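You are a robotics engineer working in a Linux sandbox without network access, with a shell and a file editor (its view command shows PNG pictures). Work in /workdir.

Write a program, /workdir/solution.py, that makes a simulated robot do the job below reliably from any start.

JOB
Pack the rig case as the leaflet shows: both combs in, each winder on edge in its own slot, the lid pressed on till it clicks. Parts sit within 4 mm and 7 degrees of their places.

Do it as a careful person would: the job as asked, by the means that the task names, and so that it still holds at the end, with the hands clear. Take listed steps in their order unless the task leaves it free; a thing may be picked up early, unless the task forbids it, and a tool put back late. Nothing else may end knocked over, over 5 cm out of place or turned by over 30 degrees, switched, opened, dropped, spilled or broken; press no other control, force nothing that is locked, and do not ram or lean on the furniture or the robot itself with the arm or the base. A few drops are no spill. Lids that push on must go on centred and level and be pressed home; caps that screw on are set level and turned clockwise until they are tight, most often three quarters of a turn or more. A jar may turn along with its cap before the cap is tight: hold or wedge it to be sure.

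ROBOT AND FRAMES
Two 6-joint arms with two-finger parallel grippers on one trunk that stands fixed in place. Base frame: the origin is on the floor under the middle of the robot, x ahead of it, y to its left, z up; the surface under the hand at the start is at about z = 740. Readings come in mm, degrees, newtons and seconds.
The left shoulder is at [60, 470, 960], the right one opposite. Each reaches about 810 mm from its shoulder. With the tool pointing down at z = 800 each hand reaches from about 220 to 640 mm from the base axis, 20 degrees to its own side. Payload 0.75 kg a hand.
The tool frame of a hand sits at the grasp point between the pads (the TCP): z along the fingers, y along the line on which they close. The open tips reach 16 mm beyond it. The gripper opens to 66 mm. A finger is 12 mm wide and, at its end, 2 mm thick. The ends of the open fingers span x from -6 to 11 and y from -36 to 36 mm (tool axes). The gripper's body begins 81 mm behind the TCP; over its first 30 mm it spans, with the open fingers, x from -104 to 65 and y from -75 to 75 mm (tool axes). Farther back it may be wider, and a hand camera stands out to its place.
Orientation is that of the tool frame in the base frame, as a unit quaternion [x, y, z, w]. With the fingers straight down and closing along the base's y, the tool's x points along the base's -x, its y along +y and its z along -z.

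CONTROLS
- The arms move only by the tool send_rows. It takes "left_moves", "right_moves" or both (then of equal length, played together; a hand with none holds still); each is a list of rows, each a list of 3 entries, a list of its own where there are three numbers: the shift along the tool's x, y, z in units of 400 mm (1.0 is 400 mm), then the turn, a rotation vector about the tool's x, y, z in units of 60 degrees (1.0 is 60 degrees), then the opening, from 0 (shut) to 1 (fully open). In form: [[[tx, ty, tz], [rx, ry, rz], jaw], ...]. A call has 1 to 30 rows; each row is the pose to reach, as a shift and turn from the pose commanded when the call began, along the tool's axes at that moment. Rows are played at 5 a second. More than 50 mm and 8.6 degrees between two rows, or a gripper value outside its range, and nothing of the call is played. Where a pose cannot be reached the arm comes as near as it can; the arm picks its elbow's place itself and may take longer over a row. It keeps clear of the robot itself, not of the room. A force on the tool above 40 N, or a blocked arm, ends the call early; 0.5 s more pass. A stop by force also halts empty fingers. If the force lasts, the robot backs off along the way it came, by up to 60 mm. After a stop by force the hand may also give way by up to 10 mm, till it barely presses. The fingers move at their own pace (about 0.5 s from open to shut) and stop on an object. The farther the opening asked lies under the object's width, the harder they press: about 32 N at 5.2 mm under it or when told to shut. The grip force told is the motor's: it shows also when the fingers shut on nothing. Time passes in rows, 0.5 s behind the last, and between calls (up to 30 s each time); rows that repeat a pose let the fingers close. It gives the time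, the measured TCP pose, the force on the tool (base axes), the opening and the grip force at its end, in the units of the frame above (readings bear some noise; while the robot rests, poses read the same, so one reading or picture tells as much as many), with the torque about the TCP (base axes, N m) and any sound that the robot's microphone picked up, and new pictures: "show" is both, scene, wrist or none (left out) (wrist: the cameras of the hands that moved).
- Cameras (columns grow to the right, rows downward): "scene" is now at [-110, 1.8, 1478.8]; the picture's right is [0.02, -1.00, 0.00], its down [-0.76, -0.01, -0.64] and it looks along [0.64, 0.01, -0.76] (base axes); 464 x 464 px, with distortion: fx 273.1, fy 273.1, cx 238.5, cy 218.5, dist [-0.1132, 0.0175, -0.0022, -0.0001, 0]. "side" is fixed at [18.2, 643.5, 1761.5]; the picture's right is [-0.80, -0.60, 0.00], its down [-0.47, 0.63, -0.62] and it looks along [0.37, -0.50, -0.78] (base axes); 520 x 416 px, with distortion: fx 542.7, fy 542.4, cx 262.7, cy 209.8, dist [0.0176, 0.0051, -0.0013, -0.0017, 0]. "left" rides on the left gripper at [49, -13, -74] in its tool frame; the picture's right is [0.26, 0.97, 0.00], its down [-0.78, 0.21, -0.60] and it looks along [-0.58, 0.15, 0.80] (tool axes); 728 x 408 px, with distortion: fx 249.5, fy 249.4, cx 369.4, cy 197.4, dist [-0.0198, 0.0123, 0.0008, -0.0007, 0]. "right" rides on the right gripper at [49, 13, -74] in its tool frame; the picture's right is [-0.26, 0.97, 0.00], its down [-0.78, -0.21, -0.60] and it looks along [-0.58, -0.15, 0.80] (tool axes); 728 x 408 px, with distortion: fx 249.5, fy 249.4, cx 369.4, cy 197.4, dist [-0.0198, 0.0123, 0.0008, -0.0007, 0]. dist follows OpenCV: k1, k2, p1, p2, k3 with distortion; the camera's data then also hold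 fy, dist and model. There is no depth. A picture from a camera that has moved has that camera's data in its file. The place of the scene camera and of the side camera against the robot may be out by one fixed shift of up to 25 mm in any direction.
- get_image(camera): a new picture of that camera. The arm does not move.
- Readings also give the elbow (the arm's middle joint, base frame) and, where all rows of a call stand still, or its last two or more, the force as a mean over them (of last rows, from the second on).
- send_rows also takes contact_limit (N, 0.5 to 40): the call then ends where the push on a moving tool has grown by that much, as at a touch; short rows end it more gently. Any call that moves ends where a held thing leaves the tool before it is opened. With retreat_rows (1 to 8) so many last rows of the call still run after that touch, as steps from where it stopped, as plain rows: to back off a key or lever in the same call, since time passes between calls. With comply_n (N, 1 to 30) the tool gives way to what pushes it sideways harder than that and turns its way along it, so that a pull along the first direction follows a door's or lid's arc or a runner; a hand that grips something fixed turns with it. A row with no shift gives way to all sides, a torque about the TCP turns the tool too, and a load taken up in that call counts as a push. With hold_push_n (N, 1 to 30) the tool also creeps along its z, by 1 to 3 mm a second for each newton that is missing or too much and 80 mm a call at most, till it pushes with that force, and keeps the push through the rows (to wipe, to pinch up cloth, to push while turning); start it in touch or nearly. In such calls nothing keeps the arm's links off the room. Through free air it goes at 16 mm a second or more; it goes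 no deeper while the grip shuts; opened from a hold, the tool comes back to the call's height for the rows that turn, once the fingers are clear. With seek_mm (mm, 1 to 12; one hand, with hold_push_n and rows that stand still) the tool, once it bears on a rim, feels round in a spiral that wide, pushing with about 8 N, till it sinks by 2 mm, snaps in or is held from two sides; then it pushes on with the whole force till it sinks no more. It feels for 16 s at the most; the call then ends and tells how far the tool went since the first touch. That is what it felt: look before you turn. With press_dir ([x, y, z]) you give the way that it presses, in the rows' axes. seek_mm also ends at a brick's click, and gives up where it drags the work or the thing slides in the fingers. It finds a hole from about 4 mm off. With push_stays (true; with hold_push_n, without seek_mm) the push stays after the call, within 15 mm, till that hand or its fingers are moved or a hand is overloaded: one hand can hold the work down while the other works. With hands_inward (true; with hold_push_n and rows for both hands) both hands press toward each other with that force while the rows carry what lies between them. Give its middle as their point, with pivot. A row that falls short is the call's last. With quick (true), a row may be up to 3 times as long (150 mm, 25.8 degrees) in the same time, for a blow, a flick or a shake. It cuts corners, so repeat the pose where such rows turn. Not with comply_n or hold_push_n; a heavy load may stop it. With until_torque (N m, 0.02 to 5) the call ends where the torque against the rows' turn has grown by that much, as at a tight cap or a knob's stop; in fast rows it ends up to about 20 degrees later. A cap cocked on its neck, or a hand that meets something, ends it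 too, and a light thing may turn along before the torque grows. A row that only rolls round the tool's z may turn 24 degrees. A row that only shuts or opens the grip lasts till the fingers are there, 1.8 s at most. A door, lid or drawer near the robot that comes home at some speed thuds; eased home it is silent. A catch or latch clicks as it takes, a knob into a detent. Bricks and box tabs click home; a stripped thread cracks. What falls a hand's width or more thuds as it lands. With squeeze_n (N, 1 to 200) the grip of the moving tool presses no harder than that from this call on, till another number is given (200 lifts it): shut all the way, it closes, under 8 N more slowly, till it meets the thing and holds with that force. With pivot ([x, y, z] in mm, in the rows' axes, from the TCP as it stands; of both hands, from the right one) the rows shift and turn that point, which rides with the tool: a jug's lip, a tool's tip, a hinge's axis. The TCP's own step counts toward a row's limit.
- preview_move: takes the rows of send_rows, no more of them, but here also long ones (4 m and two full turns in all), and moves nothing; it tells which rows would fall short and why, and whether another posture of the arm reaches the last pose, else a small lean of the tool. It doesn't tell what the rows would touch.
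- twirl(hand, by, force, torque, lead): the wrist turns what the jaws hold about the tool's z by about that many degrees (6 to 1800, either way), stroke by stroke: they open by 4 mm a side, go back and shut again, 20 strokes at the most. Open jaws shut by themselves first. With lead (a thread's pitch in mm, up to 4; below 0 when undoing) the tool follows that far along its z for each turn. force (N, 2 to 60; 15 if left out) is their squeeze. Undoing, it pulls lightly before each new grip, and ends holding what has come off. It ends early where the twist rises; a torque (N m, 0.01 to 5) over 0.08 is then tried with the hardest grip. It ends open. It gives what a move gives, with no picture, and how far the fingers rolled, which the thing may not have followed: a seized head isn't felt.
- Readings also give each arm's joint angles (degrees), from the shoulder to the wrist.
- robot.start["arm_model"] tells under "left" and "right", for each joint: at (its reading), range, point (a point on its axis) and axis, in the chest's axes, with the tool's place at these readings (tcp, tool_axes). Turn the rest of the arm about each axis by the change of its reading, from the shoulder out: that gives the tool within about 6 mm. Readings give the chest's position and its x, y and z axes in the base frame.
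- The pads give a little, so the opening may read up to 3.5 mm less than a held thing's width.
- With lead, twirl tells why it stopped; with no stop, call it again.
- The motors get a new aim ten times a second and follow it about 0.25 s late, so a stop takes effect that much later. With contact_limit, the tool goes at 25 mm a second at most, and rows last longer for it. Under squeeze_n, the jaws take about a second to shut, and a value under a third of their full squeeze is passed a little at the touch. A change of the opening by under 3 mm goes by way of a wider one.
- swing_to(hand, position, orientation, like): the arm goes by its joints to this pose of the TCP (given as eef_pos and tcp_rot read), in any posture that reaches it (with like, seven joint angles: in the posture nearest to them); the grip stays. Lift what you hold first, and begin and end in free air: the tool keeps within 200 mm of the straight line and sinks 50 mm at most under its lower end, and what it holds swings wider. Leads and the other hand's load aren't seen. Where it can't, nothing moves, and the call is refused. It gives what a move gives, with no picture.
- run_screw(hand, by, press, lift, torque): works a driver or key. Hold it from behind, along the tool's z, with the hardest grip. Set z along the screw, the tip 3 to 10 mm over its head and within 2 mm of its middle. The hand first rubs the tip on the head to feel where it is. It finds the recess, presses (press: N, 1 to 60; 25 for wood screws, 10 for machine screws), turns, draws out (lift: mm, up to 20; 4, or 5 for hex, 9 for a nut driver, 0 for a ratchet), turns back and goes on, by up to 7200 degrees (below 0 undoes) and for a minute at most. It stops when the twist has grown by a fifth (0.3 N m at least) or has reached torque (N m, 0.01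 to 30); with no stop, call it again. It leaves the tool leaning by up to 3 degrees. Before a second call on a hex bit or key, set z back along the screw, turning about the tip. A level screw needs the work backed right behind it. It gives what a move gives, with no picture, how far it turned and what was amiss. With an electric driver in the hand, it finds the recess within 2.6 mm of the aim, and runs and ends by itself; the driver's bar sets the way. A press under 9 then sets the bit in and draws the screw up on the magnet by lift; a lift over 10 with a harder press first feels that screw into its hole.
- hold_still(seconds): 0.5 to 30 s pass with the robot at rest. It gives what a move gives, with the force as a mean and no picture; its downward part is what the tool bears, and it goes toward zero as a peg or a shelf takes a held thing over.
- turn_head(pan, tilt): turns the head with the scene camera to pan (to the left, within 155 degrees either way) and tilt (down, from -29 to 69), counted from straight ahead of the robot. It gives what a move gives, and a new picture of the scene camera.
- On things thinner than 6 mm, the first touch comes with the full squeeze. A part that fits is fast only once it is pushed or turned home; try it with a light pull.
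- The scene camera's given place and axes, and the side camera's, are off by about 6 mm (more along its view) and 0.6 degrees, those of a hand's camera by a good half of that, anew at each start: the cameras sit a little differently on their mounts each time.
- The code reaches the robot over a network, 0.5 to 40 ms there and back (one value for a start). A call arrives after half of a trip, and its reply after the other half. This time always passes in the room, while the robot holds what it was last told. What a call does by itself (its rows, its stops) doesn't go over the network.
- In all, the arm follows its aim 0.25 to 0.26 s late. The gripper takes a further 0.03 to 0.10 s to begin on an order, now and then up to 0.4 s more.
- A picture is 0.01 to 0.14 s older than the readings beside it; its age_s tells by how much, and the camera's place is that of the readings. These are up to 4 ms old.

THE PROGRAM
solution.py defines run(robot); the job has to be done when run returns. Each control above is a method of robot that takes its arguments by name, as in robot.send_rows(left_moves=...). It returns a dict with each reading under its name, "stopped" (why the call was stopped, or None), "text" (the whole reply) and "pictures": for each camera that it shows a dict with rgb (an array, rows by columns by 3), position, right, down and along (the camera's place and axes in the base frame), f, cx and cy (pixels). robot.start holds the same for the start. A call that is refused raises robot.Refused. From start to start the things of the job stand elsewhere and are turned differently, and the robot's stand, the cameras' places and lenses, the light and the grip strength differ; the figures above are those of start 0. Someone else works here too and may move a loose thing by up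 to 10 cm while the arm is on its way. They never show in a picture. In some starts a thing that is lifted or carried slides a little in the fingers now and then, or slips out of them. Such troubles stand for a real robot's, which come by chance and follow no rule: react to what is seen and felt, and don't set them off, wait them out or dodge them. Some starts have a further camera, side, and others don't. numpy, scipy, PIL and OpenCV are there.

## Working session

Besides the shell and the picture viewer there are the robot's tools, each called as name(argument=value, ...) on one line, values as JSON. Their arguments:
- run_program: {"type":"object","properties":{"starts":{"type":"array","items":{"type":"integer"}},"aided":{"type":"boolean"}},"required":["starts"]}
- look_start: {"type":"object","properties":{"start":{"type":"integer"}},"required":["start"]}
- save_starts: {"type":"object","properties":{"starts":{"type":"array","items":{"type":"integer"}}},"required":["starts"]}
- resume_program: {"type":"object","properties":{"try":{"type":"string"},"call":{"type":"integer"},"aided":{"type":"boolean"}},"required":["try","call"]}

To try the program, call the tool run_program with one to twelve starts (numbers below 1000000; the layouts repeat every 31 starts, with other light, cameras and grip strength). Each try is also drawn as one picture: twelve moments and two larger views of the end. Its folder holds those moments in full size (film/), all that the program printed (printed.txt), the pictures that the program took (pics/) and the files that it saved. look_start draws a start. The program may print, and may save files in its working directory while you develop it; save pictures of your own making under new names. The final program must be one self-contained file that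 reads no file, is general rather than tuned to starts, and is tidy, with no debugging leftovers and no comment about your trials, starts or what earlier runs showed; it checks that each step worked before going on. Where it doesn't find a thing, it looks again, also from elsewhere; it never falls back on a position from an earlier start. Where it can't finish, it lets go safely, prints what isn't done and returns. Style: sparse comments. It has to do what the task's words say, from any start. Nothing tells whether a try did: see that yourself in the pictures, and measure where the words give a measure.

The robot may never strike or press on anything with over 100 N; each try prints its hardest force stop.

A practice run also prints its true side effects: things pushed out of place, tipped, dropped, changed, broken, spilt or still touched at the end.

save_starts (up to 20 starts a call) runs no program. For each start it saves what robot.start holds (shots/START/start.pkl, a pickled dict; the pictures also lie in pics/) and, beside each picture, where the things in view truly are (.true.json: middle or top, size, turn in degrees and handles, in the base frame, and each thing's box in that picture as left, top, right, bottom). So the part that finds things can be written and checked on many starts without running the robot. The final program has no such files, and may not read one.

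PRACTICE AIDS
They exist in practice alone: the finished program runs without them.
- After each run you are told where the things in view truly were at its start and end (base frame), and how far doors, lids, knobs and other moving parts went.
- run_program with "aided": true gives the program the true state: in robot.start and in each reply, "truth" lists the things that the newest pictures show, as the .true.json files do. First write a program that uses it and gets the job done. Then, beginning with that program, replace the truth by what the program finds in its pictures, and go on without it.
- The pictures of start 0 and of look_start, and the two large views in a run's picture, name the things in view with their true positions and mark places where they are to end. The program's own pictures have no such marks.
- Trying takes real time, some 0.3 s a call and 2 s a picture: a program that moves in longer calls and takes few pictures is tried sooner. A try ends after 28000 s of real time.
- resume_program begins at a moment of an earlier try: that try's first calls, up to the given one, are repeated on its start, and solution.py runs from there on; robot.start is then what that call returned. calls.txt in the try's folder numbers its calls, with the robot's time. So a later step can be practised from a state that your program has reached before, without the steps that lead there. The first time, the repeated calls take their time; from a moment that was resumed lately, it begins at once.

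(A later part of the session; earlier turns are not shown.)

run_program(starts=[6200,6204,6205,6207,6208,6209,6210,6211,6213,6214,6215,6216])

```text
start 6200: the program ran to its end; ended at 844 s after 562 calls; force stops 0; side effects: none; picture: runs/025_start6200/film.png
truly, at the start (base frame, mm): slotted comb middle [388.0, 126.0, 760.0], turned -19.0 degrees; long red winder middle [524.0, 307.0, 767.0], turned -90.0 degrees; long yellow winder middle [570.0, 307.0, 767.0], turned -90.0 degrees; long blue winder middle [409.0, 284.0, 767.0], turned -81.0 degrees; long orange winder middle [347.0, 313.0, 745.0], turned 99.0 degrees; long green winder middle [478.0, 307.0, 767.0], turned -90.0 degrees; slotted comb middle [414.0, -71.0, 760.0], turned 0.0 degrees; short blue winder middle [678.0, 351.0, 767.0], turned 39.0 degrees; short green winder middle [662.0, 265.0, 767.0], turned -107.0 degrees; short orange winder middle [512.0, 185.0, 767.0], turned -90.0 degrees; short red winder middle [357.0, 2.0, 755.0], turned 92.0 degrees; short yellow winder middle [558.0, 185.0, 767.0], turned -90.0 degrees; case lid middle [539.0, -291.0, 777.0], turned -169.0 degrees; case kit board middle [532.0, -5.0, 750.0], turned -90.0 degrees; rig case middle [557.0, -5.0, 764.0], turned -90.0 degrees
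truly, at the end (base frame, mm): slotted comb middle [558.0, 41.0, 764.0], turned -90.0 degrees; long red winder middle [506.0, 42.0, 774.0], turned -89.0 degrees; long yellow winder middle [532.0, 42.0, 774.0], turned -90.0 degrees; long blue winder middle [558.0, 41.0, 774.0], turned 91.0 degrees; long orange winder middle [583.0, 41.0, 774.0], turned -90.0 degrees; long green winder middle [609.0, 40.0, 774.0], turned -90.0 degrees; slotted comb middle [557.0, -73.0, 764.0], turned -90.0 degrees; short blue winder middle [505.0, -73.0, 774.0], turned -90.0 degrees; short green winder middle [531.0, -72.0, 774.0], turned -90.0 degrees; short orange winder middle [557.0, -73.0, 774.0], turned -90.0 degrees; short red winder middle [583.0, -74.0, 774.0], turned 90.0 degrees; short yellow winder middle [609.0, -73.0, 774.0], turned -90.0 degrees; case lid middle [558.0, -4.0, 796.0], turned -90.0 degrees; red boot sock middle [577.0, 481.0, 743.0], its own corners (two of the hem, then the upper outer ends) [[758.0, 437.0, 746.0], [583.0, 565.0, 741.0], [383.0, 466.0, 742.0], [420.0, 400.0, 746.0]], the middle of its top edge [605.0, 469.0, 742.0], 100% lying open; red boot sock middle [577.0, 544.0, 745.0], its own corners (two of the hem, then the upper outer ends) [[758.0, 500.0, 748.0], [584.0, 628.0, 743.0], [384.0, 528.0, 743.0], [420.0, 465.0, 752.0]], the middle of its top edge [605.0, 533.0, 746.0], 100% lying open
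The case is packed and its lid has clicked.

start 6204: the program ran to its end; ended at 987 s after 623 calls; force stops 1, the hardest at 40 N; side effects: none; picture: runs/025_start6204/film.png
truly, at the start (base frame, mm): slotted comb middle [414.0, 101.0, 760.0], turned 0.0 degrees; long red winder middle [524.0, 307.0, 767.0], turned -90.0 degrees; long yellow winder middle [570.0, 307.0, 767.0], turned -90.0 degrees; long blue winder middle [432.0, 307.0, 767.0], turned -90.0 degrees; long orange winder middle [719.0, 286.0, 763.0], turned -162.0 degrees; long green winder middle [384.0, 305.0, 767.0], turned -113.0 degrees; slotted comb middle [414.0, -71.0, 760.0], turned 0.0 degrees; short blue winder middle [687.0, 108.0, 767.0], turned -85.0 degrees; short green winder middle [344.0, 87.0, 745.0], turned 110.0 degrees; short orange winder middle [512.0, 185.0, 767.0], turned -90.0 degrees; short red winder middle [344.0, -140.0, 745.0], turned -70.0 degrees; short yellow winder middle [558.0, 185.0, 767.0], turned -90.0 degrees; case lid middle [502.0, -327.0, 777.0], turned -161.0 degrees; case kit board middle [532.0, -5.0, 750.0], turned -90.0 degrees; rig case middle [557.0, -5.0, 764.0], turned -90.0 degrees
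truly, at the end (base frame, mm): slotted comb middle [557.0, 40.0, 764.0], turned 90.0 degrees; long red winder middle [505.0, 41.0, 774.0], turned 90.0 degrees; long yellow winder middle [531.0, 40.0, 774.0], turned 92.0 degrees; long blue winder middle [558.0, 41.0, 774.0], turned 90.0 degrees; long orange winder middle [584.0, 40.0, 774.0], turned 90.0 degrees; long green winder middle [609.0, 40.0, 774.0], turned -92.0 degrees; slotted comb middle [558.0, -74.0, 764.0], turned -90.0 degrees; short blue winder middle [506.0, -75.0, 774.0], turned -90.0 degrees; short green winder middle [532.0, -73.0, 774.0], turned 89.0 degrees; short orange winder middle [557.0, -74.0, 774.0], turned -90.0 degrees; short red winder middle [584.0, -74.0, 774.0], turned 90.0 degrees; short yellow winder middle [610.0, -74.0, 774.0], turned 91.0 degrees; case lid middle [558.0, -5.0, 796.0], turned -90.0 degrees; red boot sock middle [577.0, 481.0, 743.0], its own corners (two of the hem, then the upper outer ends) [[758.0, 438.0, 746.0], [583.0, 565.0, 741.0], [382.0, 466.0, 742.0], [420.0, 400.0, 746.0]], the middle of its top edge [605.0, 470.0, 742.0], 100% lying open; red boot sock middle [577.0, 544.0, 745.0], its own corners (two of the hem, then the upper outer ends) [[757.0, 501.0, 748.0], [583.0, 628.0, 743.0], [384.0, 528.0, 743.0], [420.0, 465.0, 752.0]], the middle of its top edge [605.0, 534.0, 746.0], 100% lying open
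long green winder: the arm fell short
long green winder: not where it was
The case is packed and its lid has clicked.

start 6205: the program ran to its end; ended at 687 s after 474 calls; force stops 0; side effects: none; picture: runs/025_start6205/film.png
truly, at the start (base frame, mm): slotted comb middle [364.0, 101.0, 760.0], turned 0.0 degrees; long red winder middle [474.0, 307.0, 767.0], turned -90.0 degrees; long yellow winder middle [520.0, 307.0, 767.0], turned -90.0 degrees; long blue winder middle [327.0, 256.0, 767.0], turned -94.0 degrees; long orange winder middle [566.0, 307.0, 767.0], turned -90.0 degrees; long green winder middle [428.0, 307.0, 767.0], turned -90.0 degrees; slotted comb middle [325.0, -143.0, 760.0], turned -9.0 degrees; short blue winder middle [618.0, 21.0, 767.0], turned -105.0 degrees; short green winder middle [600.0, 185.0, 767.0], turned -90.0 degrees; short orange winder middle [656.0, 279.0, 764.0], turned -25.0 degrees; short red winder middle [416.0, 185.0, 767.0], turned -90.0 degrees; short yellow winder middle [508.0, 185.0, 767.0], turned -90.0 degrees; case lid middle [478.0, -347.0, 777.0], turned 83.0 degrees; rig case middle [507.0, -5.0, 764.0], turned -90.0 degrees; case kit board middle [482.0, -5.0, 750.0], turned -90.0 degrees; red boot sock middle [527.0, 481.0, 743.0], its own corners (two of the hem, then the upper outer ends) [[708.0, 437.0, 746.0], [533.0, 565.0, 741.0], [333.0, 466.0, 742.0], [370.0, 400.0, 746.0]], the middle of its top edge [555.0, 469.0, 742.0], 100% lying open
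truly, at the end (base frame, mm): slotted comb middle [508.0, 40.0, 764.0], turned -90.0 degrees; long red winder middle [456.0, 41.0, 774.0], turned -90.0 degrees; long yellow winder middle [482.0, 40.0, 774.0], turned -90.0 degrees; long blue winder middle [508.0, 42.0, 774.0], turned -90.0 degrees; long orange winder middle [534.0, 42.0, 774.0], turned -90.0 degrees; long green winder middle [560.0, 40.0, 774.0], turned -91.0 degrees; slotted comb middle [508.0, -74.0, 764.0], turned 90.0 degrees; short blue winder middle [456.0, -74.0, 774.0], turned -90.0 degrees; short green winder middle [482.0, -74.0, 774.0], turned -88.0 degrees; short orange winder middle [508.0, -73.0, 774.0], turned -91.0 degrees; short red winder middle [534.0, -73.0, 774.0], turned -90.0 degrees; short yellow winder middle [560.0, -76.0, 774.0], turned -90.0 degrees; case lid middle [508.0, -5.0, 795.0], turned -90.0 degrees; red boot sock middle [527.0, 481.0, 743.0], its own corners (two of the hem, then the upper outer ends) [[708.0, 437.0, 746.0], [533.0, 565.0, 741.0], [333.0, 466.0, 742.0], [370.0, 400.0, 746.0]], the middle of its top edge [555.0, 469.0, 742.0], 100% lying open; red boot sock middle [527.0, 544.0, 745.0], its own corners (two of the hem, then the upper outer ends) [[708.0, 500.0, 748.0], [534.0, 628.0, 743.0], [334.0, 528.0, 743.0], [370.0, 465.0, 752.0]], the middle of its top edge [555.0, 533.0, 746.0], 100% lying open
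The case is packed and its lid has clicked.

start 6207: the program ran to its end; ended at 668 s after 445 calls; force stops 0; side effects: none; picture: runs/025_start6207/film.png
truly, at the start (base frame, mm): slotted comb middle [442.0, -105.0, 760.0], turned -91.0 degrees; long red winder middle [474.0, 357.0, 767.0], turned -90.0 degrees; long yellow winder middle [520.0, 357.0, 767.0], turned -90.0 degrees; long blue winder middle [382.0, 357.0, 767.0], turned -90.0 degrees; long orange winder middle [641.0, 344.0, 767.0], turned 22.0 degrees; long green winder middle [428.0, 357.0, 767.0], turned -90.0 degrees; slotted comb middle [346.0, -2.0, 760.0], turned 34.0 degrees; short blue winder middle [621.0, 127.0, 767.0], turned 61.0 degrees; short green winder middle [636.0, 233.0, 767.0], turned 57.0 degrees; short orange winder middle [462.0, 235.0, 767.0], turned -90.0 degrees; short red winder middle [335.0, 313.0, 767.0], turned 60.0 degrees; short yellow winder middle [508.0, 235.0, 767.0], turned -90.0 degrees; case lid middle [492.0, -249.0, 777.0], turned -177.0 degrees; rig case middle [507.0, 45.0, 764.0], turned -90.0 degrees; case kit board middle [482.0, 45.0, 750.0], turned -90.0 degrees
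truly, at the end (base frame, mm): slotted comb middle [507.0, -25.0, 764.0], turned -90.0 degrees; long red winder middle [455.0, 90.0, 774.0], turned -90.0 degrees; long yellow winder middle [480.0, 89.0, 774.0], turned -90.0 degrees; long blue winder middle [506.0, 93.0, 774.0], turned -90.0 degrees; long orange winder middle [533.0, 91.0, 774.0], turned -89.0 degrees; long green winder middle [559.0, 91.0, 774.0], turned -90.0 degrees; slotted comb middle [507.0, 90.0, 764.0], turned -90.0 degrees; short blue winder middle [455.0, -25.0, 774.0], turned 91.0 degrees; short green winder middle [481.0, -25.0, 774.0], turned -90.0 degrees; short orange winder middle [507.0, -26.0, 774.0], turned -90.0 degrees; short red winder middle [533.0, -26.0, 774.0], turned 91.0 degrees; short yellow winder middle [559.0, -24.0, 774.0], turned -89.0 degrees; case lid middle [507.0, 45.0, 796.0], turned -90.0 degrees; red boot sock middle [527.0, 531.0, 743.0], its own corners (two of the hem, then the upper outer ends) [[708.0, 487.0, 746.0], [533.0, 615.0, 741.0], [333.0, 516.0, 742.0], [370.0, 450.0, 746.0]], the middle of its top edge [555.0, 519.0, 742.0], 100% lying open; red boot sock middle [527.0, 594.0, 745.0], its own corners (two of the hem, then the upper outer ends) [[708.0, 550.0, 748.0], [534.0, 678.0, 743.0], [334.0, 578.0, 743.0], [370.0, 515.0, 752.0]], the middle of its top edge [555.0, 583.0, 746.0], 100% lying open
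The case is packed and its lid has clicked.

start 6208: the program ran to its end; ended at 686 s after 463 calls; force stops 0; side effects: none; picture: runs/025_start6208/film.png
truly, at the start (base frame, mm): slotted comb middle [364.0, 151.0, 760.0], turned 0.0 degrees; long red winder middle [474.0, 357.0, 767.0], turned -90.0 degrees; long yellow winder middle [540.0, 377.0, 767.0], turned -86.0 degrees; long blue winder middle [382.0, 357.0, 767.0], turned -90.0 degrees; long orange winder middle [566.0, 357.0, 767.0], turned -90.0 degrees; long green winder middle [652.0, 250.0, 755.0], turned 93.0 degrees; slotted comb middle [364.0, -21.0, 760.0], turned 0.0 degrees; short blue winder middle [602.0, 345.0, 767.0], turned 103.0 degrees; short green winder middle [600.0, 235.0, 767.0], turned -90.0 degrees; short orange winder middle [307.0, 274.0, 755.0], turned -100.0 degrees; short red winder middle [416.0, 235.0, 767.0], turned -90.0 degrees; short yellow winder middle [410.0, 110.0, 767.0], turned 90.0 degrees; case lid middle [454.0, -281.0, 777.0], turned 27.0 degrees; case kit board middle [482.0, 45.0, 750.0], turned -90.0 degrees; rig case middle [507.0, 45.0, 764.0], turned -90.0 degrees; red boot sock middle [527.0, 531.0, 743.0], its own corners (two of the hem, then the upper outer ends) [[708.0, 488.0, 746.0], [533.0, 615.0, 741.0], [332.0, 516.0, 742.0], [370.0, 450.0, 746.0]], the middle of its top edge [555.0, 520.0, 742.0], 100% lying open
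truly, at the end (base frame, mm): slotted comb middle [508.0, 90.0, 764.0], turned -90.0 degrees; long red winder middle [456.0, 91.0, 774.0], turned -90.0 degrees; long yellow winder middle [482.0, 90.0, 774.0], turned -90.0 degrees; long blue winder middle [508.0, 89.0, 774.0], turned -89.0 degrees; long orange winder middle [534.0, 89.0, 774.0], turned -90.0 degrees; long green winder middle [560.0, 88.0, 774.0], turned 90.0 degrees; slotted comb middle [508.0, -25.0, 764.0], turned -90.0 degrees; short blue winder middle [457.0, -27.0, 774.0], turned 90.0 degrees; short green winder middle [482.0, -25.0, 774.0], turned -91.0 degrees; short orange winder middle [508.0, -24.0, 774.0], turned -91.0 degrees; short red winder middle [535.0, -26.0, 774.0], turned -90.0 degrees; short yellow winder middle [561.0, -24.0, 774.0], turned 90.0 degrees; case lid middle [508.0, 45.0, 796.0], turned -90.0 degrees; red boot sock middle [527.0, 531.0, 743.0], its own corners (two of the hem, then the upper outer ends) [[708.0, 488.0, 746.0], [533.0, 615.0, 741.0], [332.0, 516.0, 742.0], [370.0, 450.0, 746.0]], the middle of its top edge [555.0, 520.0, 742.0], 100% lying open; red boot sock middle [527.0, 594.0, 745.0], its own corners (two of the hem, then the upper outer ends) [[707.0, 551.0, 748.0], [533.0, 678.0, 743.0], [334.0, 578.0, 743.0], [370.0, 515.0, 752.0]], the middle of its top edge [555.0, 584.0, 746.0], 100% lying open
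The case is packed and its lid has clicked.

start 6209: the program ran to its end; ended at 957 s after 613 calls; force stops 0; side effects: none; picture: runs/025_start6209/film.png
truly, at the start (base frame, mm): slotted comb middle [629.0, -66.0, 760.0], turned -9.0 degrees; long red winder middle [474.0, 257.0, 767.0], turned -90.0 degrees; long yellow winder middle [404.0, 0.0, 767.0], turned -85.0 degrees; long blue winder middle [382.0, 257.0, 767.0], turned -90.0 degrees; long orange winder middle [564.0, 311.0, 767.0], turned -7.0 degrees; long green winder middle [428.0, 257.0, 767.0], turned -90.0 degrees; slotted comb middle [300.0, -165.0, 748.0], turned -179.0 degrees; short blue winder middle [298.0, 95.0, 745.0], turned -95.0 degrees; short green winder middle [618.0, 235.0, 767.0], turned 140.0 degrees; short orange winder middle [462.0, 135.0, 767.0], turned -90.0 degrees; short red winder middle [295.0, 252.0, 745.0], turned 72.0 degrees; short yellow winder middle [508.0, 135.0, 767.0], turned -90.0 degrees; case lid middle [495.0, -361.0, 777.0], turned 163.0 degrees; case kit board middle [482.0, -55.0, 750.0], turned -90.0 degrees; rig case middle [507.0, -55.0, 764.0], turned -90.0 degrees
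truly, at the end (base frame, mm): slotted comb middle [508.0, -9.0, 764.0], turned -90.0 degrees; long red winder middle [457.0, -7.0, 774.0], turned 90.0 degrees; long yellow winder middle [483.0, -7.0, 774.0], turned -90.0 degrees; long blue winder middle [508.0, -8.0, 774.0], turned -90.0 degrees; long orange winder middle [534.0, -9.0, 774.0], turned -90.0 degrees; long green winder middle [561.0, -10.0, 774.0], turned -90.0 degrees; slotted comb middle [508.0, -123.0, 764.0], turned -90.0 degrees; short blue winder middle [455.0, -123.0, 774.0], turned -90.0 degrees; short green winder middle [482.0, -122.0, 774.0], turned -90.0 degrees; short orange winder middle [508.0, -123.0, 774.0], turned 90.0 degrees; short red winder middle [534.0, -122.0, 774.0], turned -90.0 degrees; short yellow winder middle [560.0, -123.0, 774.0], turned -90.0 degrees; case lid middle [508.0, -54.0, 795.0], turned -90.0 degrees; red boot sock middle [527.0, 494.0, 745.0], its own corners (two of the hem, then the upper outer ends) [[708.0, 450.0, 748.0], [534.0, 578.0, 743.0], [334.0, 478.0, 743.0], [370.0, 415.0, 752.0]], the middle of its top edge [555.0, 483.0, 746.0], 100% lying open; red boot sock middle [527.0, 431.0, 743.0], its own corners (two of the hem, then the upper outer ends) [[708.0, 387.0, 746.0], [533.0, 515.0, 741.0], [333.0, 416.0, 742.0], [370.0, 350.0, 746.0]], the middle of its top edge [555.0, 419.0, 742.0], 100% lying open
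short blue winder: not seen between the fingers
short blue winder: not seen between the fingers
The case is packed and its lid has clicked.

start 6210: the program ran to its end; ended at 1069 s after 732 calls; force stops 0; side effects: none; picture: runs/025_start6210/film.png
truly, at the start (base frame, mm): slotted comb middle [428.0, 57.0, 760.0], turned -167.0 degrees; long red winder middle [524.0, 307.0, 767.0], turned -90.0 degrees; long yellow winder middle [570.0, 307.0, 767.0], turned -90.0 degrees; long blue winder middle [386.0, 323.0, 767.0], turned 86.0 degrees; long orange winder middle [701.0, 172.0, 755.0], turned -89.0 degrees; long green winder middle [478.0, 307.0, 767.0], turned -90.0 degrees; slotted comb middle [349.0, 34.0, 748.0], turned -176.0 degrees; short blue winder middle [724.0, 294.0, 755.0], turned 99.0 degrees; short green winder middle [650.0, 185.0, 767.0], turned -90.0 degrees; short orange winder middle [512.0, 185.0, 767.0], turned -90.0 degrees; short red winder middle [387.0, 218.0, 767.0], turned -15.0 degrees; short yellow winder middle [558.0, 185.0, 767.0], turned -90.0 degrees; case lid middle [567.0, -338.0, 777.0], turned 24.0 degrees; case kit board middle [532.0, -5.0, 750.0], turned -90.0 degrees; rig case middle [557.0, -5.0, 764.0], turned -90.0 degrees
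truly, at the end (base frame, mm): slotted comb middle [558.0, 41.0, 764.0], turned -90.0 degrees; long red winder middle [506.0, 42.0, 774.0], turned 90.0 degrees; long yellow winder middle [532.0, 40.0, 774.0], turned -90.0 degrees; long blue winder middle [558.0, 41.0, 774.0], turned -90.0 degrees; long orange winder middle [584.0, 40.0, 774.0], turned -90.0 degrees; long green winder middle [610.0, 39.0, 774.0], turned -90.0 degrees; slotted comb middle [557.0, -74.0, 764.0], turned 90.0 degrees; short blue winder middle [505.0, -73.0, 774.0], turned 90.0 degrees; short green winder middle [531.0, -73.0, 774.0], turned -90.0 degrees; short orange winder middle [557.0, -74.0, 774.0], turned 90.0 degrees; short red winder middle [583.0, -73.0, 774.0], turned -90.0 degrees; short yellow winder middle [609.0, -75.0, 774.0], turned 90.0 degrees; case lid middle [558.0, -5.0, 795.0], turned 90.0 degrees; red boot sock middle [577.0, 481.0, 743.0], its own corners (two of the hem, then the upper outer ends) [[758.0, 437.0, 746.0], [583.0, 565.0, 741.0], [383.0, 466.0, 742.0], [420.0, 400.0, 746.0]], the middle of its top edge [605.0, 469.0, 742.0], 100% lying open; red boot sock middle [577.0, 544.0, 745.0], its own corners (two of the hem, then the upper outer ends) [[758.0, 500.0, 748.0], [584.0, 628.0, 743.0], [384.0, 528.0, 743.0], [420.0, 465.0, 752.0]], the middle of its top edge [605.0, 533.0, 746.0], 100% lying open
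long green winder: does not sit right
long orange winder: not seen between the fingers
The case is packed and its lid has clicked.

start 6211: the program ran to its end; ended at 729 s after 476 calls; force stops 0; side effects: none; picture: runs/025_start6211/film.png
truly, at the start (base frame, mm): slotted comb middle [314.0, 51.0, 760.0], turned 0.0 degrees; long red winder middle [495.0, 103.0, 767.0], turned 0.0 degrees; long yellow winder middle [470.0, 257.0, 767.0], turned -90.0 degrees; long blue winder middle [332.0, 257.0, 767.0], turned -90.0 degrees; long orange winder middle [516.0, 257.0, 767.0], turned -90.0 degrees; long green winder middle [378.0, 257.0, 767.0], turned -90.0 degrees; slotted comb middle [314.0, -121.0, 760.0], turned 0.0 degrees; short blue winder middle [623.0, 275.0, 745.0], turned -105.0 degrees; short green winder middle [276.0, 295.0, 767.0], turned 116.0 degrees; short orange winder middle [412.0, 135.0, 767.0], turned -90.0 degrees; short red winder middle [243.0, 96.0, 745.0], turned -74.0 degrees; short yellow winder middle [347.0, 46.0, 767.0], turned -90.0 degrees; case lid middle [490.0, -357.0, 777.0], turned 164.0 degrees; rig case middle [457.0, -55.0, 764.0], turned -90.0 degrees; case kit board middle [432.0, -55.0, 750.0], turned -90.0 degrees; red boot sock middle [477.0, 431.0, 743.0], its own corners (two of the hem, then the upper outer ends) [[658.0, 387.0, 746.0], [483.0, 515.0, 741.0], [283.0, 416.0, 742.0], [320.0, 350.0, 746.0]], the middle of its top edge [505.0, 419.0, 742.0], 100% lying open
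truly, at the end (base frame, mm): slotted comb middle [457.0, -9.0, 764.0], turned -90.0 degrees; long red winder middle [406.0, -9.0, 774.0], turned -90.0 degrees; long yellow winder middle [431.0, -10.0, 774.0], turned -90.0 degrees; long blue winder middle [458.0, -10.0, 774.0], turned -90.0 degrees; long orange winder middle [484.0, -11.0, 774.0], turned -90.0 degrees; long green winder middle [510.0, -9.0, 774.0], turned -89.0 degrees; slotted comb middle [458.0, -124.0, 764.0], turned 90.0 degrees; short blue winder middle [405.0, -123.0, 774.0], turned -90.0 degrees; short green winder middle [432.0, -123.0, 774.0], turned -90.0 degrees; short orange winder middle [457.0, -124.0, 774.0], turned -90.0 degrees; short red winder middle [483.0, -123.0, 774.0], turned -91.0 degrees; short yellow winder middle [509.0, -124.0, 774.0], turned -91.0 degrees; case lid middle [458.0, -54.0, 796.0], turned -90.0 degrees; red boot sock middle [477.0, 494.0, 745.0], its own corners (two of the hem, then the upper outer ends) [[658.0, 450.0, 748.0], [484.0, 578.0, 743.0], [284.0, 478.0, 743.0], [320.0, 415.0, 752.0]], the middle of its top edge [505.0, 483.0, 746.0], 100% lying open; red boot sock middle [477.0, 431.0, 743.0], its own corners (two of the hem, then the upper outer ends) [[658.0, 387.0, 746.0], [483.0, 515.0, 741.0], [283.0, 416.0, 742.0], [320.0, 350.0, 746.0]], the middle of its top edge [505.0, 419.0, 742.0], 100% lying open
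The case is packed and its lid has clicked.

start 6213: the program ran to its end; ended at 667 s after 440 calls; force stops 0; side effects: none; picture: runs/025_start6213/film.png
truly, at the start (base frame, mm): slotted comb middle [338.0, 166.0, 760.0], turned -160.0 degrees; long red winder middle [474.0, 357.0, 767.0], turned -90.0 degrees; long yellow winder middle [520.0, 357.0, 767.0], turned -90.0 degrees; long blue winder middle [345.0, 339.0, 767.0], turned -34.0 degrees; long orange winder middle [566.0, 357.0, 767.0], turned -90.0 degrees; long green winder middle [428.0, 357.0, 767.0], turned -90.0 degrees; slotted comb middle [364.0, -21.0, 760.0], turned 0.0 degrees; short blue winder middle [554.0, 235.0, 767.0], turned -90.0 degrees; short green winder middle [397.0, 146.0, 767.0], turned 91.0 degrees; short orange winder middle [624.0, 176.0, 767.0], turned 73.0 degrees; short red winder middle [609.0, 330.0, 767.0], turned -119.0 degrees; short yellow winder middle [638.0, 400.0, 767.0], turned -178.0 degrees; case lid middle [509.0, -259.0, 777.0], turned 151.0 degrees; case kit board middle [482.0, 45.0, 750.0], turned -90.0 degrees; rig case middle [507.0, 45.0, 764.0], turned -90.0 degrees
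truly, at the end (base frame, mm): slotted comb middle [508.0, 90.0, 764.0], turned 90.0 degrees; long red winder middle [455.0, 90.0, 774.0], turned 90.0 degrees; long yellow winder middle [481.0, 90.0, 774.0], turned -90.0 degrees; long blue winder middle [508.0, 88.0, 774.0], turned 90.0 degrees; long orange winder middle [533.0, 89.0, 774.0], turned -90.0 degrees; long green winder middle [559.0, 90.0, 774.0], turned -90.0 degrees; slotted comb middle [508.0, -24.0, 764.0], turned -90.0 degrees; short blue winder middle [456.0, -26.0, 774.0], turned -89.0 degrees; short green winder middle [482.0, -24.0, 774.0], turned 90.0 degrees; short orange winder middle [508.0, -25.0, 774.0], turned 90.0 degrees; short red winder middle [535.0, -26.0, 774.0], turned 89.0 degrees; short yellow winder middle [560.0, -25.0, 774.0], turned -89.0 degrees; case lid middle [508.0, 44.0, 795.0], turned -90.0 degrees; red boot sock middle [527.0, 531.0, 743.0], its own corners (two of the hem, then the upper outer ends) [[708.0, 487.0, 746.0], [533.0, 615.0, 741.0], [333.0, 516.0, 742.0], [370.0, 450.0, 746.0]], the middle of its top edge [555.0, 519.0, 742.0], 100% lying open; red boot sock middle [527.0, 594.0, 745.0], its own corners (two of the hem, then the upper outer ends) [[708.0, 550.0, 748.0], [534.0, 678.0, 743.0], [334.0, 578.0, 743.0], [370.0, 515.0, 752.0]], the middle of its top edge [555.0, 583.0, 746.0], 100% lying open
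The case is packed and its lid has clicked.

start 6214: the program ran to its end; ended at 1026 s after 638 calls; force stops 0; side effects: none; picture: runs/025_start6214/film.png
truly, at the start (base frame, mm): slotted comb middle [364.0, 1.0, 760.0], turned 0.0 degrees; long red winder middle [474.0, 207.0, 767.0], turned -90.0 degrees; long yellow winder middle [520.0, 207.0, 767.0], turned -90.0 degrees; long blue winder middle [348.0, 217.0, 767.0], turned -99.0 degrees; long orange winder middle [566.0, 207.0, 767.0], turned -90.0 degrees; long green winder middle [445.0, 147.0, 767.0], turned 86.0 degrees; slotted comb middle [364.0, -171.0, 760.0], turned 0.0 degrees; short blue winder middle [628.0, 240.0, 767.0], turned 57.0 degrees; short green winder middle [302.0, 107.0, 755.0], turned -84.0 degrees; short orange winder middle [623.0, 71.0, 767.0], turned 90.0 degrees; short red winder middle [416.0, 85.0, 767.0], turned -90.0 degrees; short yellow winder middle [519.0, 50.0, 767.0], turned 175.0 degrees; case lid middle [426.0, -414.0, 777.0], turned -164.0 degrees; red boot sock middle [527.0, 444.0, 745.0], its own corners (two of the hem, then the upper outer ends) [[708.0, 400.0, 748.0], [534.0, 528.0, 743.0], [334.0, 428.0, 743.0], [370.0, 365.0, 752.0]], the middle of its top edge [555.0, 433.0, 746.0], 100% lying open; rig case middle [507.0, -105.0, 764.0], turned -90.0 degrees; case kit board middle [482.0, -105.0, 750.0], turned -90.0 degrees
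truly, at the end (base frame, mm): slotted comb middle [507.0, -59.0, 764.0], turned -90.0 degrees; long red winder middle [455.0, -60.0, 774.0], turned 90.0 degrees; long yellow winder middle [481.0, -61.0, 774.0], turned -88.0 degrees; long blue winder middle [507.0, -59.0, 774.0], turned 90.0 degrees; long orange winder middle [533.0, -59.0, 774.0], turned -90.0 degrees; long green winder middle [560.0, -58.0, 774.0], turned 90.0 degrees; slotted comb middle [508.0, -174.0, 764.0], turned -90.0 degrees; short blue winder middle [456.0, -174.0, 774.0], turned 90.0 degrees; short green winder middle [482.0, -173.0, 774.0], turned -90.0 degrees; short orange winder middle [508.0, -174.0, 774.0], turned 90.0 degrees; short red winder middle [534.0, -173.0, 774.0], turned -90.0 degrees; short yellow winder middle [560.0, -174.0, 774.0], turned 90.0 degrees; case lid middle [507.0, -105.0, 796.0], turned 90.0 degrees; red boot sock middle [527.0, 444.0, 745.0], its own corners (two of the hem, then the upper outer ends) [[708.0, 400.0, 748.0], [534.0, 528.0, 743.0], [334.0, 428.0, 743.0], [370.0, 365.0, 752.0]], the middle of its top edge [555.0, 433.0, 746.0], 100% lying open; red boot sock middle [527.0, 381.0, 743.0], its own corners (two of the hem, then the upper outer ends) [[708.0, 337.0, 746.0], [533.0, 465.0, 741.0], [333.0, 366.0, 742.0], [370.0, 300.0, 746.0]], the middle of its top edge [555.0, 369.0, 742.0], 100% lying open
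long blue winder: not found
long blue winder: not found
long blue winder: not where it was
The case is packed and its lid has clicked.

start 6215: the program ran to its end; ended at 780 s after 533 calls; force stops 0; side effects: none; picture: runs/025_start6215/film.png
truly, at the start (base frame, mm): slotted comb middle [364.0, 1.0, 760.0], turned 0.0 degrees; long red winder middle [474.0, 207.0, 767.0], turned -90.0 degrees; long yellow winder middle [520.0, 207.0, 767.0], turned -90.0 degrees; long blue winder middle [382.0, 207.0, 767.0], turned -90.0 degrees; long orange winder middle [566.0, 207.0, 767.0], turned -90.0 degrees; long green winder middle [428.0, 207.0, 767.0], turned -90.0 degrees; slotted comb middle [334.0, -187.0, 760.0], turned -16.0 degrees; short blue winder middle [554.0, 85.0, 767.0], turned -90.0 degrees; short green winder middle [641.0, 185.0, 767.0], turned 14.0 degrees; short orange winder middle [462.0, 85.0, 767.0], turned -90.0 degrees; short red winder middle [640.0, -43.0, 767.0], turned 77.0 degrees; short yellow winder middle [630.0, 256.0, 767.0], turned -134.0 degrees; case lid middle [482.0, -360.0, 777.0], turned 0.0 degrees; rig case middle [507.0, -105.0, 764.0], turned -90.0 degrees; case kit board middle [482.0, -105.0, 750.0], turned -90.0 degrees
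truly, at the end (base frame, mm): slotted comb middle [507.0, -59.0, 764.0], turned -90.0 degrees; long red winder middle [455.0, -60.0, 774.0], turned -90.0 degrees; long yellow winder middle [481.0, -60.0, 774.0], turned -90.0 degrees; long blue winder middle [507.0, -59.0, 774.0], turned -90.0 degrees; long orange winder middle [533.0, -59.0, 774.0], turned -90.0 degrees; long green winder middle [559.0, -58.0, 774.0], turned -90.0 degrees; slotted comb middle [507.0, -174.0, 764.0], turned 90.0 degrees; short blue winder middle [455.0, -173.0, 774.0], turned -90.0 degrees; short green winder middle [480.0, -175.0, 774.0], turned 90.0 degrees; short orange winder middle [507.0, -174.0, 774.0], turned -91.0 degrees; short red winder middle [533.0, -172.0, 774.0], turned 89.0 degrees; short yellow winder middle [559.0, -173.0, 774.0], turned -90.0 degrees; case lid middle [508.0, -104.0, 796.0], turned -90.0 degrees; red boot sock middle [527.0, 444.0, 745.0], its own corners (two of the hem, then the upper outer ends) [[707.0, 401.0, 748.0], [533.0, 528.0, 743.0], [334.0, 428.0, 743.0], [370.0, 365.0, 752.0]], the middle of its top edge [555.0, 434.0, 746.0], 100% lying open; red boot sock middle [527.0, 381.0, 743.0], its own corners (two of the hem, then the upper outer ends) [[708.0, 338.0, 746.0], [533.0, 465.0, 741.0], [332.0, 366.0, 742.0], [370.0, 300.0, 746.0]], the middle of its top edge [555.0, 370.0, 742.0], 100% lying open
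lid: not seen between the fingers
lid: not where it was
The case is packed and its lid has clicked.

start 6216: the program ran to its end; ended at 905 s after 590 calls; force stops 0; side effects: none; picture: runs/025_start6216/film.png
truly, at the start (base frame, mm): slotted comb middle [404.0, -40.0, 760.0], turned -166.0 degrees; long red winder middle [524.0, 157.0, 767.0], turned -90.0 degrees; long yellow winder middle [570.0, 157.0, 767.0], turned -90.0 degrees; long blue winder middle [432.0, 157.0, 767.0], turned -90.0 degrees; long orange winder middle [657.0, 186.0, 767.0], turned -15.0 degrees; long green winder middle [478.0, 157.0, 767.0], turned -90.0 degrees; slotted comb middle [398.0, -207.0, 760.0], turned 175.0 degrees; short blue winder middle [662.0, 133.0, 767.0], turned 16.0 degrees; short green winder middle [650.0, 35.0, 767.0], turned -90.0 degrees; short orange winder middle [462.0, 68.0, 767.0], turned -1.0 degrees; short red winder middle [384.0, 129.0, 767.0], turned -120.0 degrees; short yellow winder middle [680.0, -114.0, 767.0], turned 129.0 degrees; case lid middle [530.0, -470.0, 777.0], turned 24.0 degrees; rig case middle [557.0, -155.0, 764.0], turned -90.0 degrees; case kit board middle [532.0, -155.0, 750.0], turned -90.0 degrees
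truly, at the end (base frame, mm): slotted comb middle [558.0, -109.0, 764.0], turned 90.0 degrees; long red winder middle [506.0, -110.0, 774.0], turned -90.0 degrees; long yellow winder middle [532.0, -110.0, 774.0], turned -90.0 degrees; long blue winder middle [558.0, -109.0, 774.0], turned -90.0 degrees; long orange winder middle [584.0, -108.0, 774.0], turned -90.0 degrees; long green winder middle [610.0, -107.0, 774.0], turned -90.0 degrees; slotted comb middle [558.0, -223.0, 764.0], turned -90.0 degrees; short blue winder middle [507.0, -223.0, 774.0], turned 90.0 degrees; short green winder middle [532.0, -223.0, 774.0], turned -90.0 degrees; short orange winder middle [558.0, -223.0, 774.0], turned 91.0 degrees; short red winder middle [584.0, -222.0, 774.0], turned -90.0 degrees; short yellow winder middle [611.0, -223.0, 774.0], turned -90.0 degrees; case lid middle [558.0, -154.0, 795.0], turned -90.0 degrees; red boot sock middle [577.0, 394.0, 745.0], its own corners (two of the hem, then the upper outer ends) [[758.0, 350.0, 748.0], [584.0, 478.0, 743.0], [384.0, 378.0, 743.0], [420.0, 315.0, 752.0]], the middle of its top edge [605.0, 383.0, 746.0], 100% lying open; red boot sock middle [577.0, 331.0, 743.0], its own corners (two of the hem, then the upper outer ends) [[758.0, 287.0, 746.0], [583.0, 415.0, 741.0], [383.0, 316.0, 742.0], [420.0, 250.0, 746.0]], the middle of its top edge [605.0, 319.0, 742.0], 100% lying open
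comb: not seen between the fingers
comb: not where it was
The case is packed and its lid has clicked.
```

```bash
cd /workdir && ls && wc -l src/*.py && cat final.py
```

```text
G.json
__pycache__
aid.py
along.py
bun.py
bun2.py
desc.py
dev.py
drift.py
ds
dsl.py
ed.py
exp.py
fin.py
final.py
fing.py
fitlid.py
fr.py
fr2.py
goodbad.py
held.py
kerr.pkl
kerr.py
kerr2.py
keys.py
lag.pkl
lagdata.py
lagfit.py
leaf.pkl
leafmos.py
lg.sh
mk.sh
mkcomb.py
mkds.py
mkds2.py
mkfol.py
mkheld.py
mklid.py
moved.py
pic.py
pics
plantest.py
probe_lib.py
pt.sh
rec.py
replay.py
res.py
rp.py
runs
see.py
shots
snap.py
solution.py
src
src_015
src_018
src_020
src_024
src_old
start0
t1.py
tab.py
tab.txt
tb.py
tch.py
tcomb.py
tcomb2.py
tconf.py
tconf2.py
tcrowd.py
tf.py
tfol.py
tfol2.py
tg.py
th.py
thp.py
thv.py
tl.py
tl2.py
tleaf.py
tlid.py
tmap.py
tprev.py
tslide.py
v
x_drag.py
  169 src/a_geom.py
  359 src/b_vision.py
   52 src/c_fingers.py
  159 src/d_kit.py
  186 src/e_arm.py
  234 src/f_cell.py
  279 src/g_find.py
  174 src/h_plan.py
  207 src/i_pack.py
  106 src/j_run.py
 1925 total
import glob,re,ast,collections
head='''"""Packs the rig case as its leaflet shows: the combs, the long winders, the short winders, the lid.

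The arms' readings are too coarse for the slots, so each picture from a hand is fitted to a model of the board and
the case, which tells where that hand truly is. Parts are fitted in the same way, on the table and in the fingers.
Lengths are in mm. Poses are 4x4 matrices in the board's frame: the origin under the middle of the case, x away
from the robot, z up. A twist is a shift followed by a rotation vector.
"""
'''
s=head+''.join(open(f).read() for f in sorted(glob.glob('/workdir/src/*.py')))
s=''.join(l for l in s.splitlines(True) if not re.match(r'\s*note\(',l))
open('/workdir/solution.py','w').write(s)
t=ast.parse(s); used=collections.Counter(); defs=set()
for n in ast.walk(t):
    if isinstance(n,ast.Name): (defs.add(n.id) if isinstance(n.ctx,ast.Store) else used.update([n.id]))
    elif isinstance(n,ast.Attribute): (defs.add(n.attr) if isinstance(n.ctx,ast.Store) else used.update([n.attr]))
    elif isinstance(n,(ast.FunctionDef,ast.ClassDef)): defs.add(n.name)
    elif isinstance(n,ast.alias): defs.add(n.asname or n.name)
print('unused',sorted(d for d in defs if not used[d]))
for f in ast.walk(t):
    if isinstance(f,ast.FunctionDef):
        st={n.id for n in ast.walk(f) if isinstance(n,ast.Name) and isinstance(n.ctx,ast.Store)}|{a.arg for a in f.args.args}
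        ld={n.id for n in ast.walk(f) if isinstance(n,ast.Name) and isinstance(n.ctx,ast.Load)}
        if st-ld-{'_','self'}: print(f.name,st-ld-{'_','self'})
print('long',[i+1 for i,l in enumerate(s.splitlines()) if len(l)>120],'lines',s.count('\n'), 'note' in re.findall(r'\w+(?=\()',s))
```

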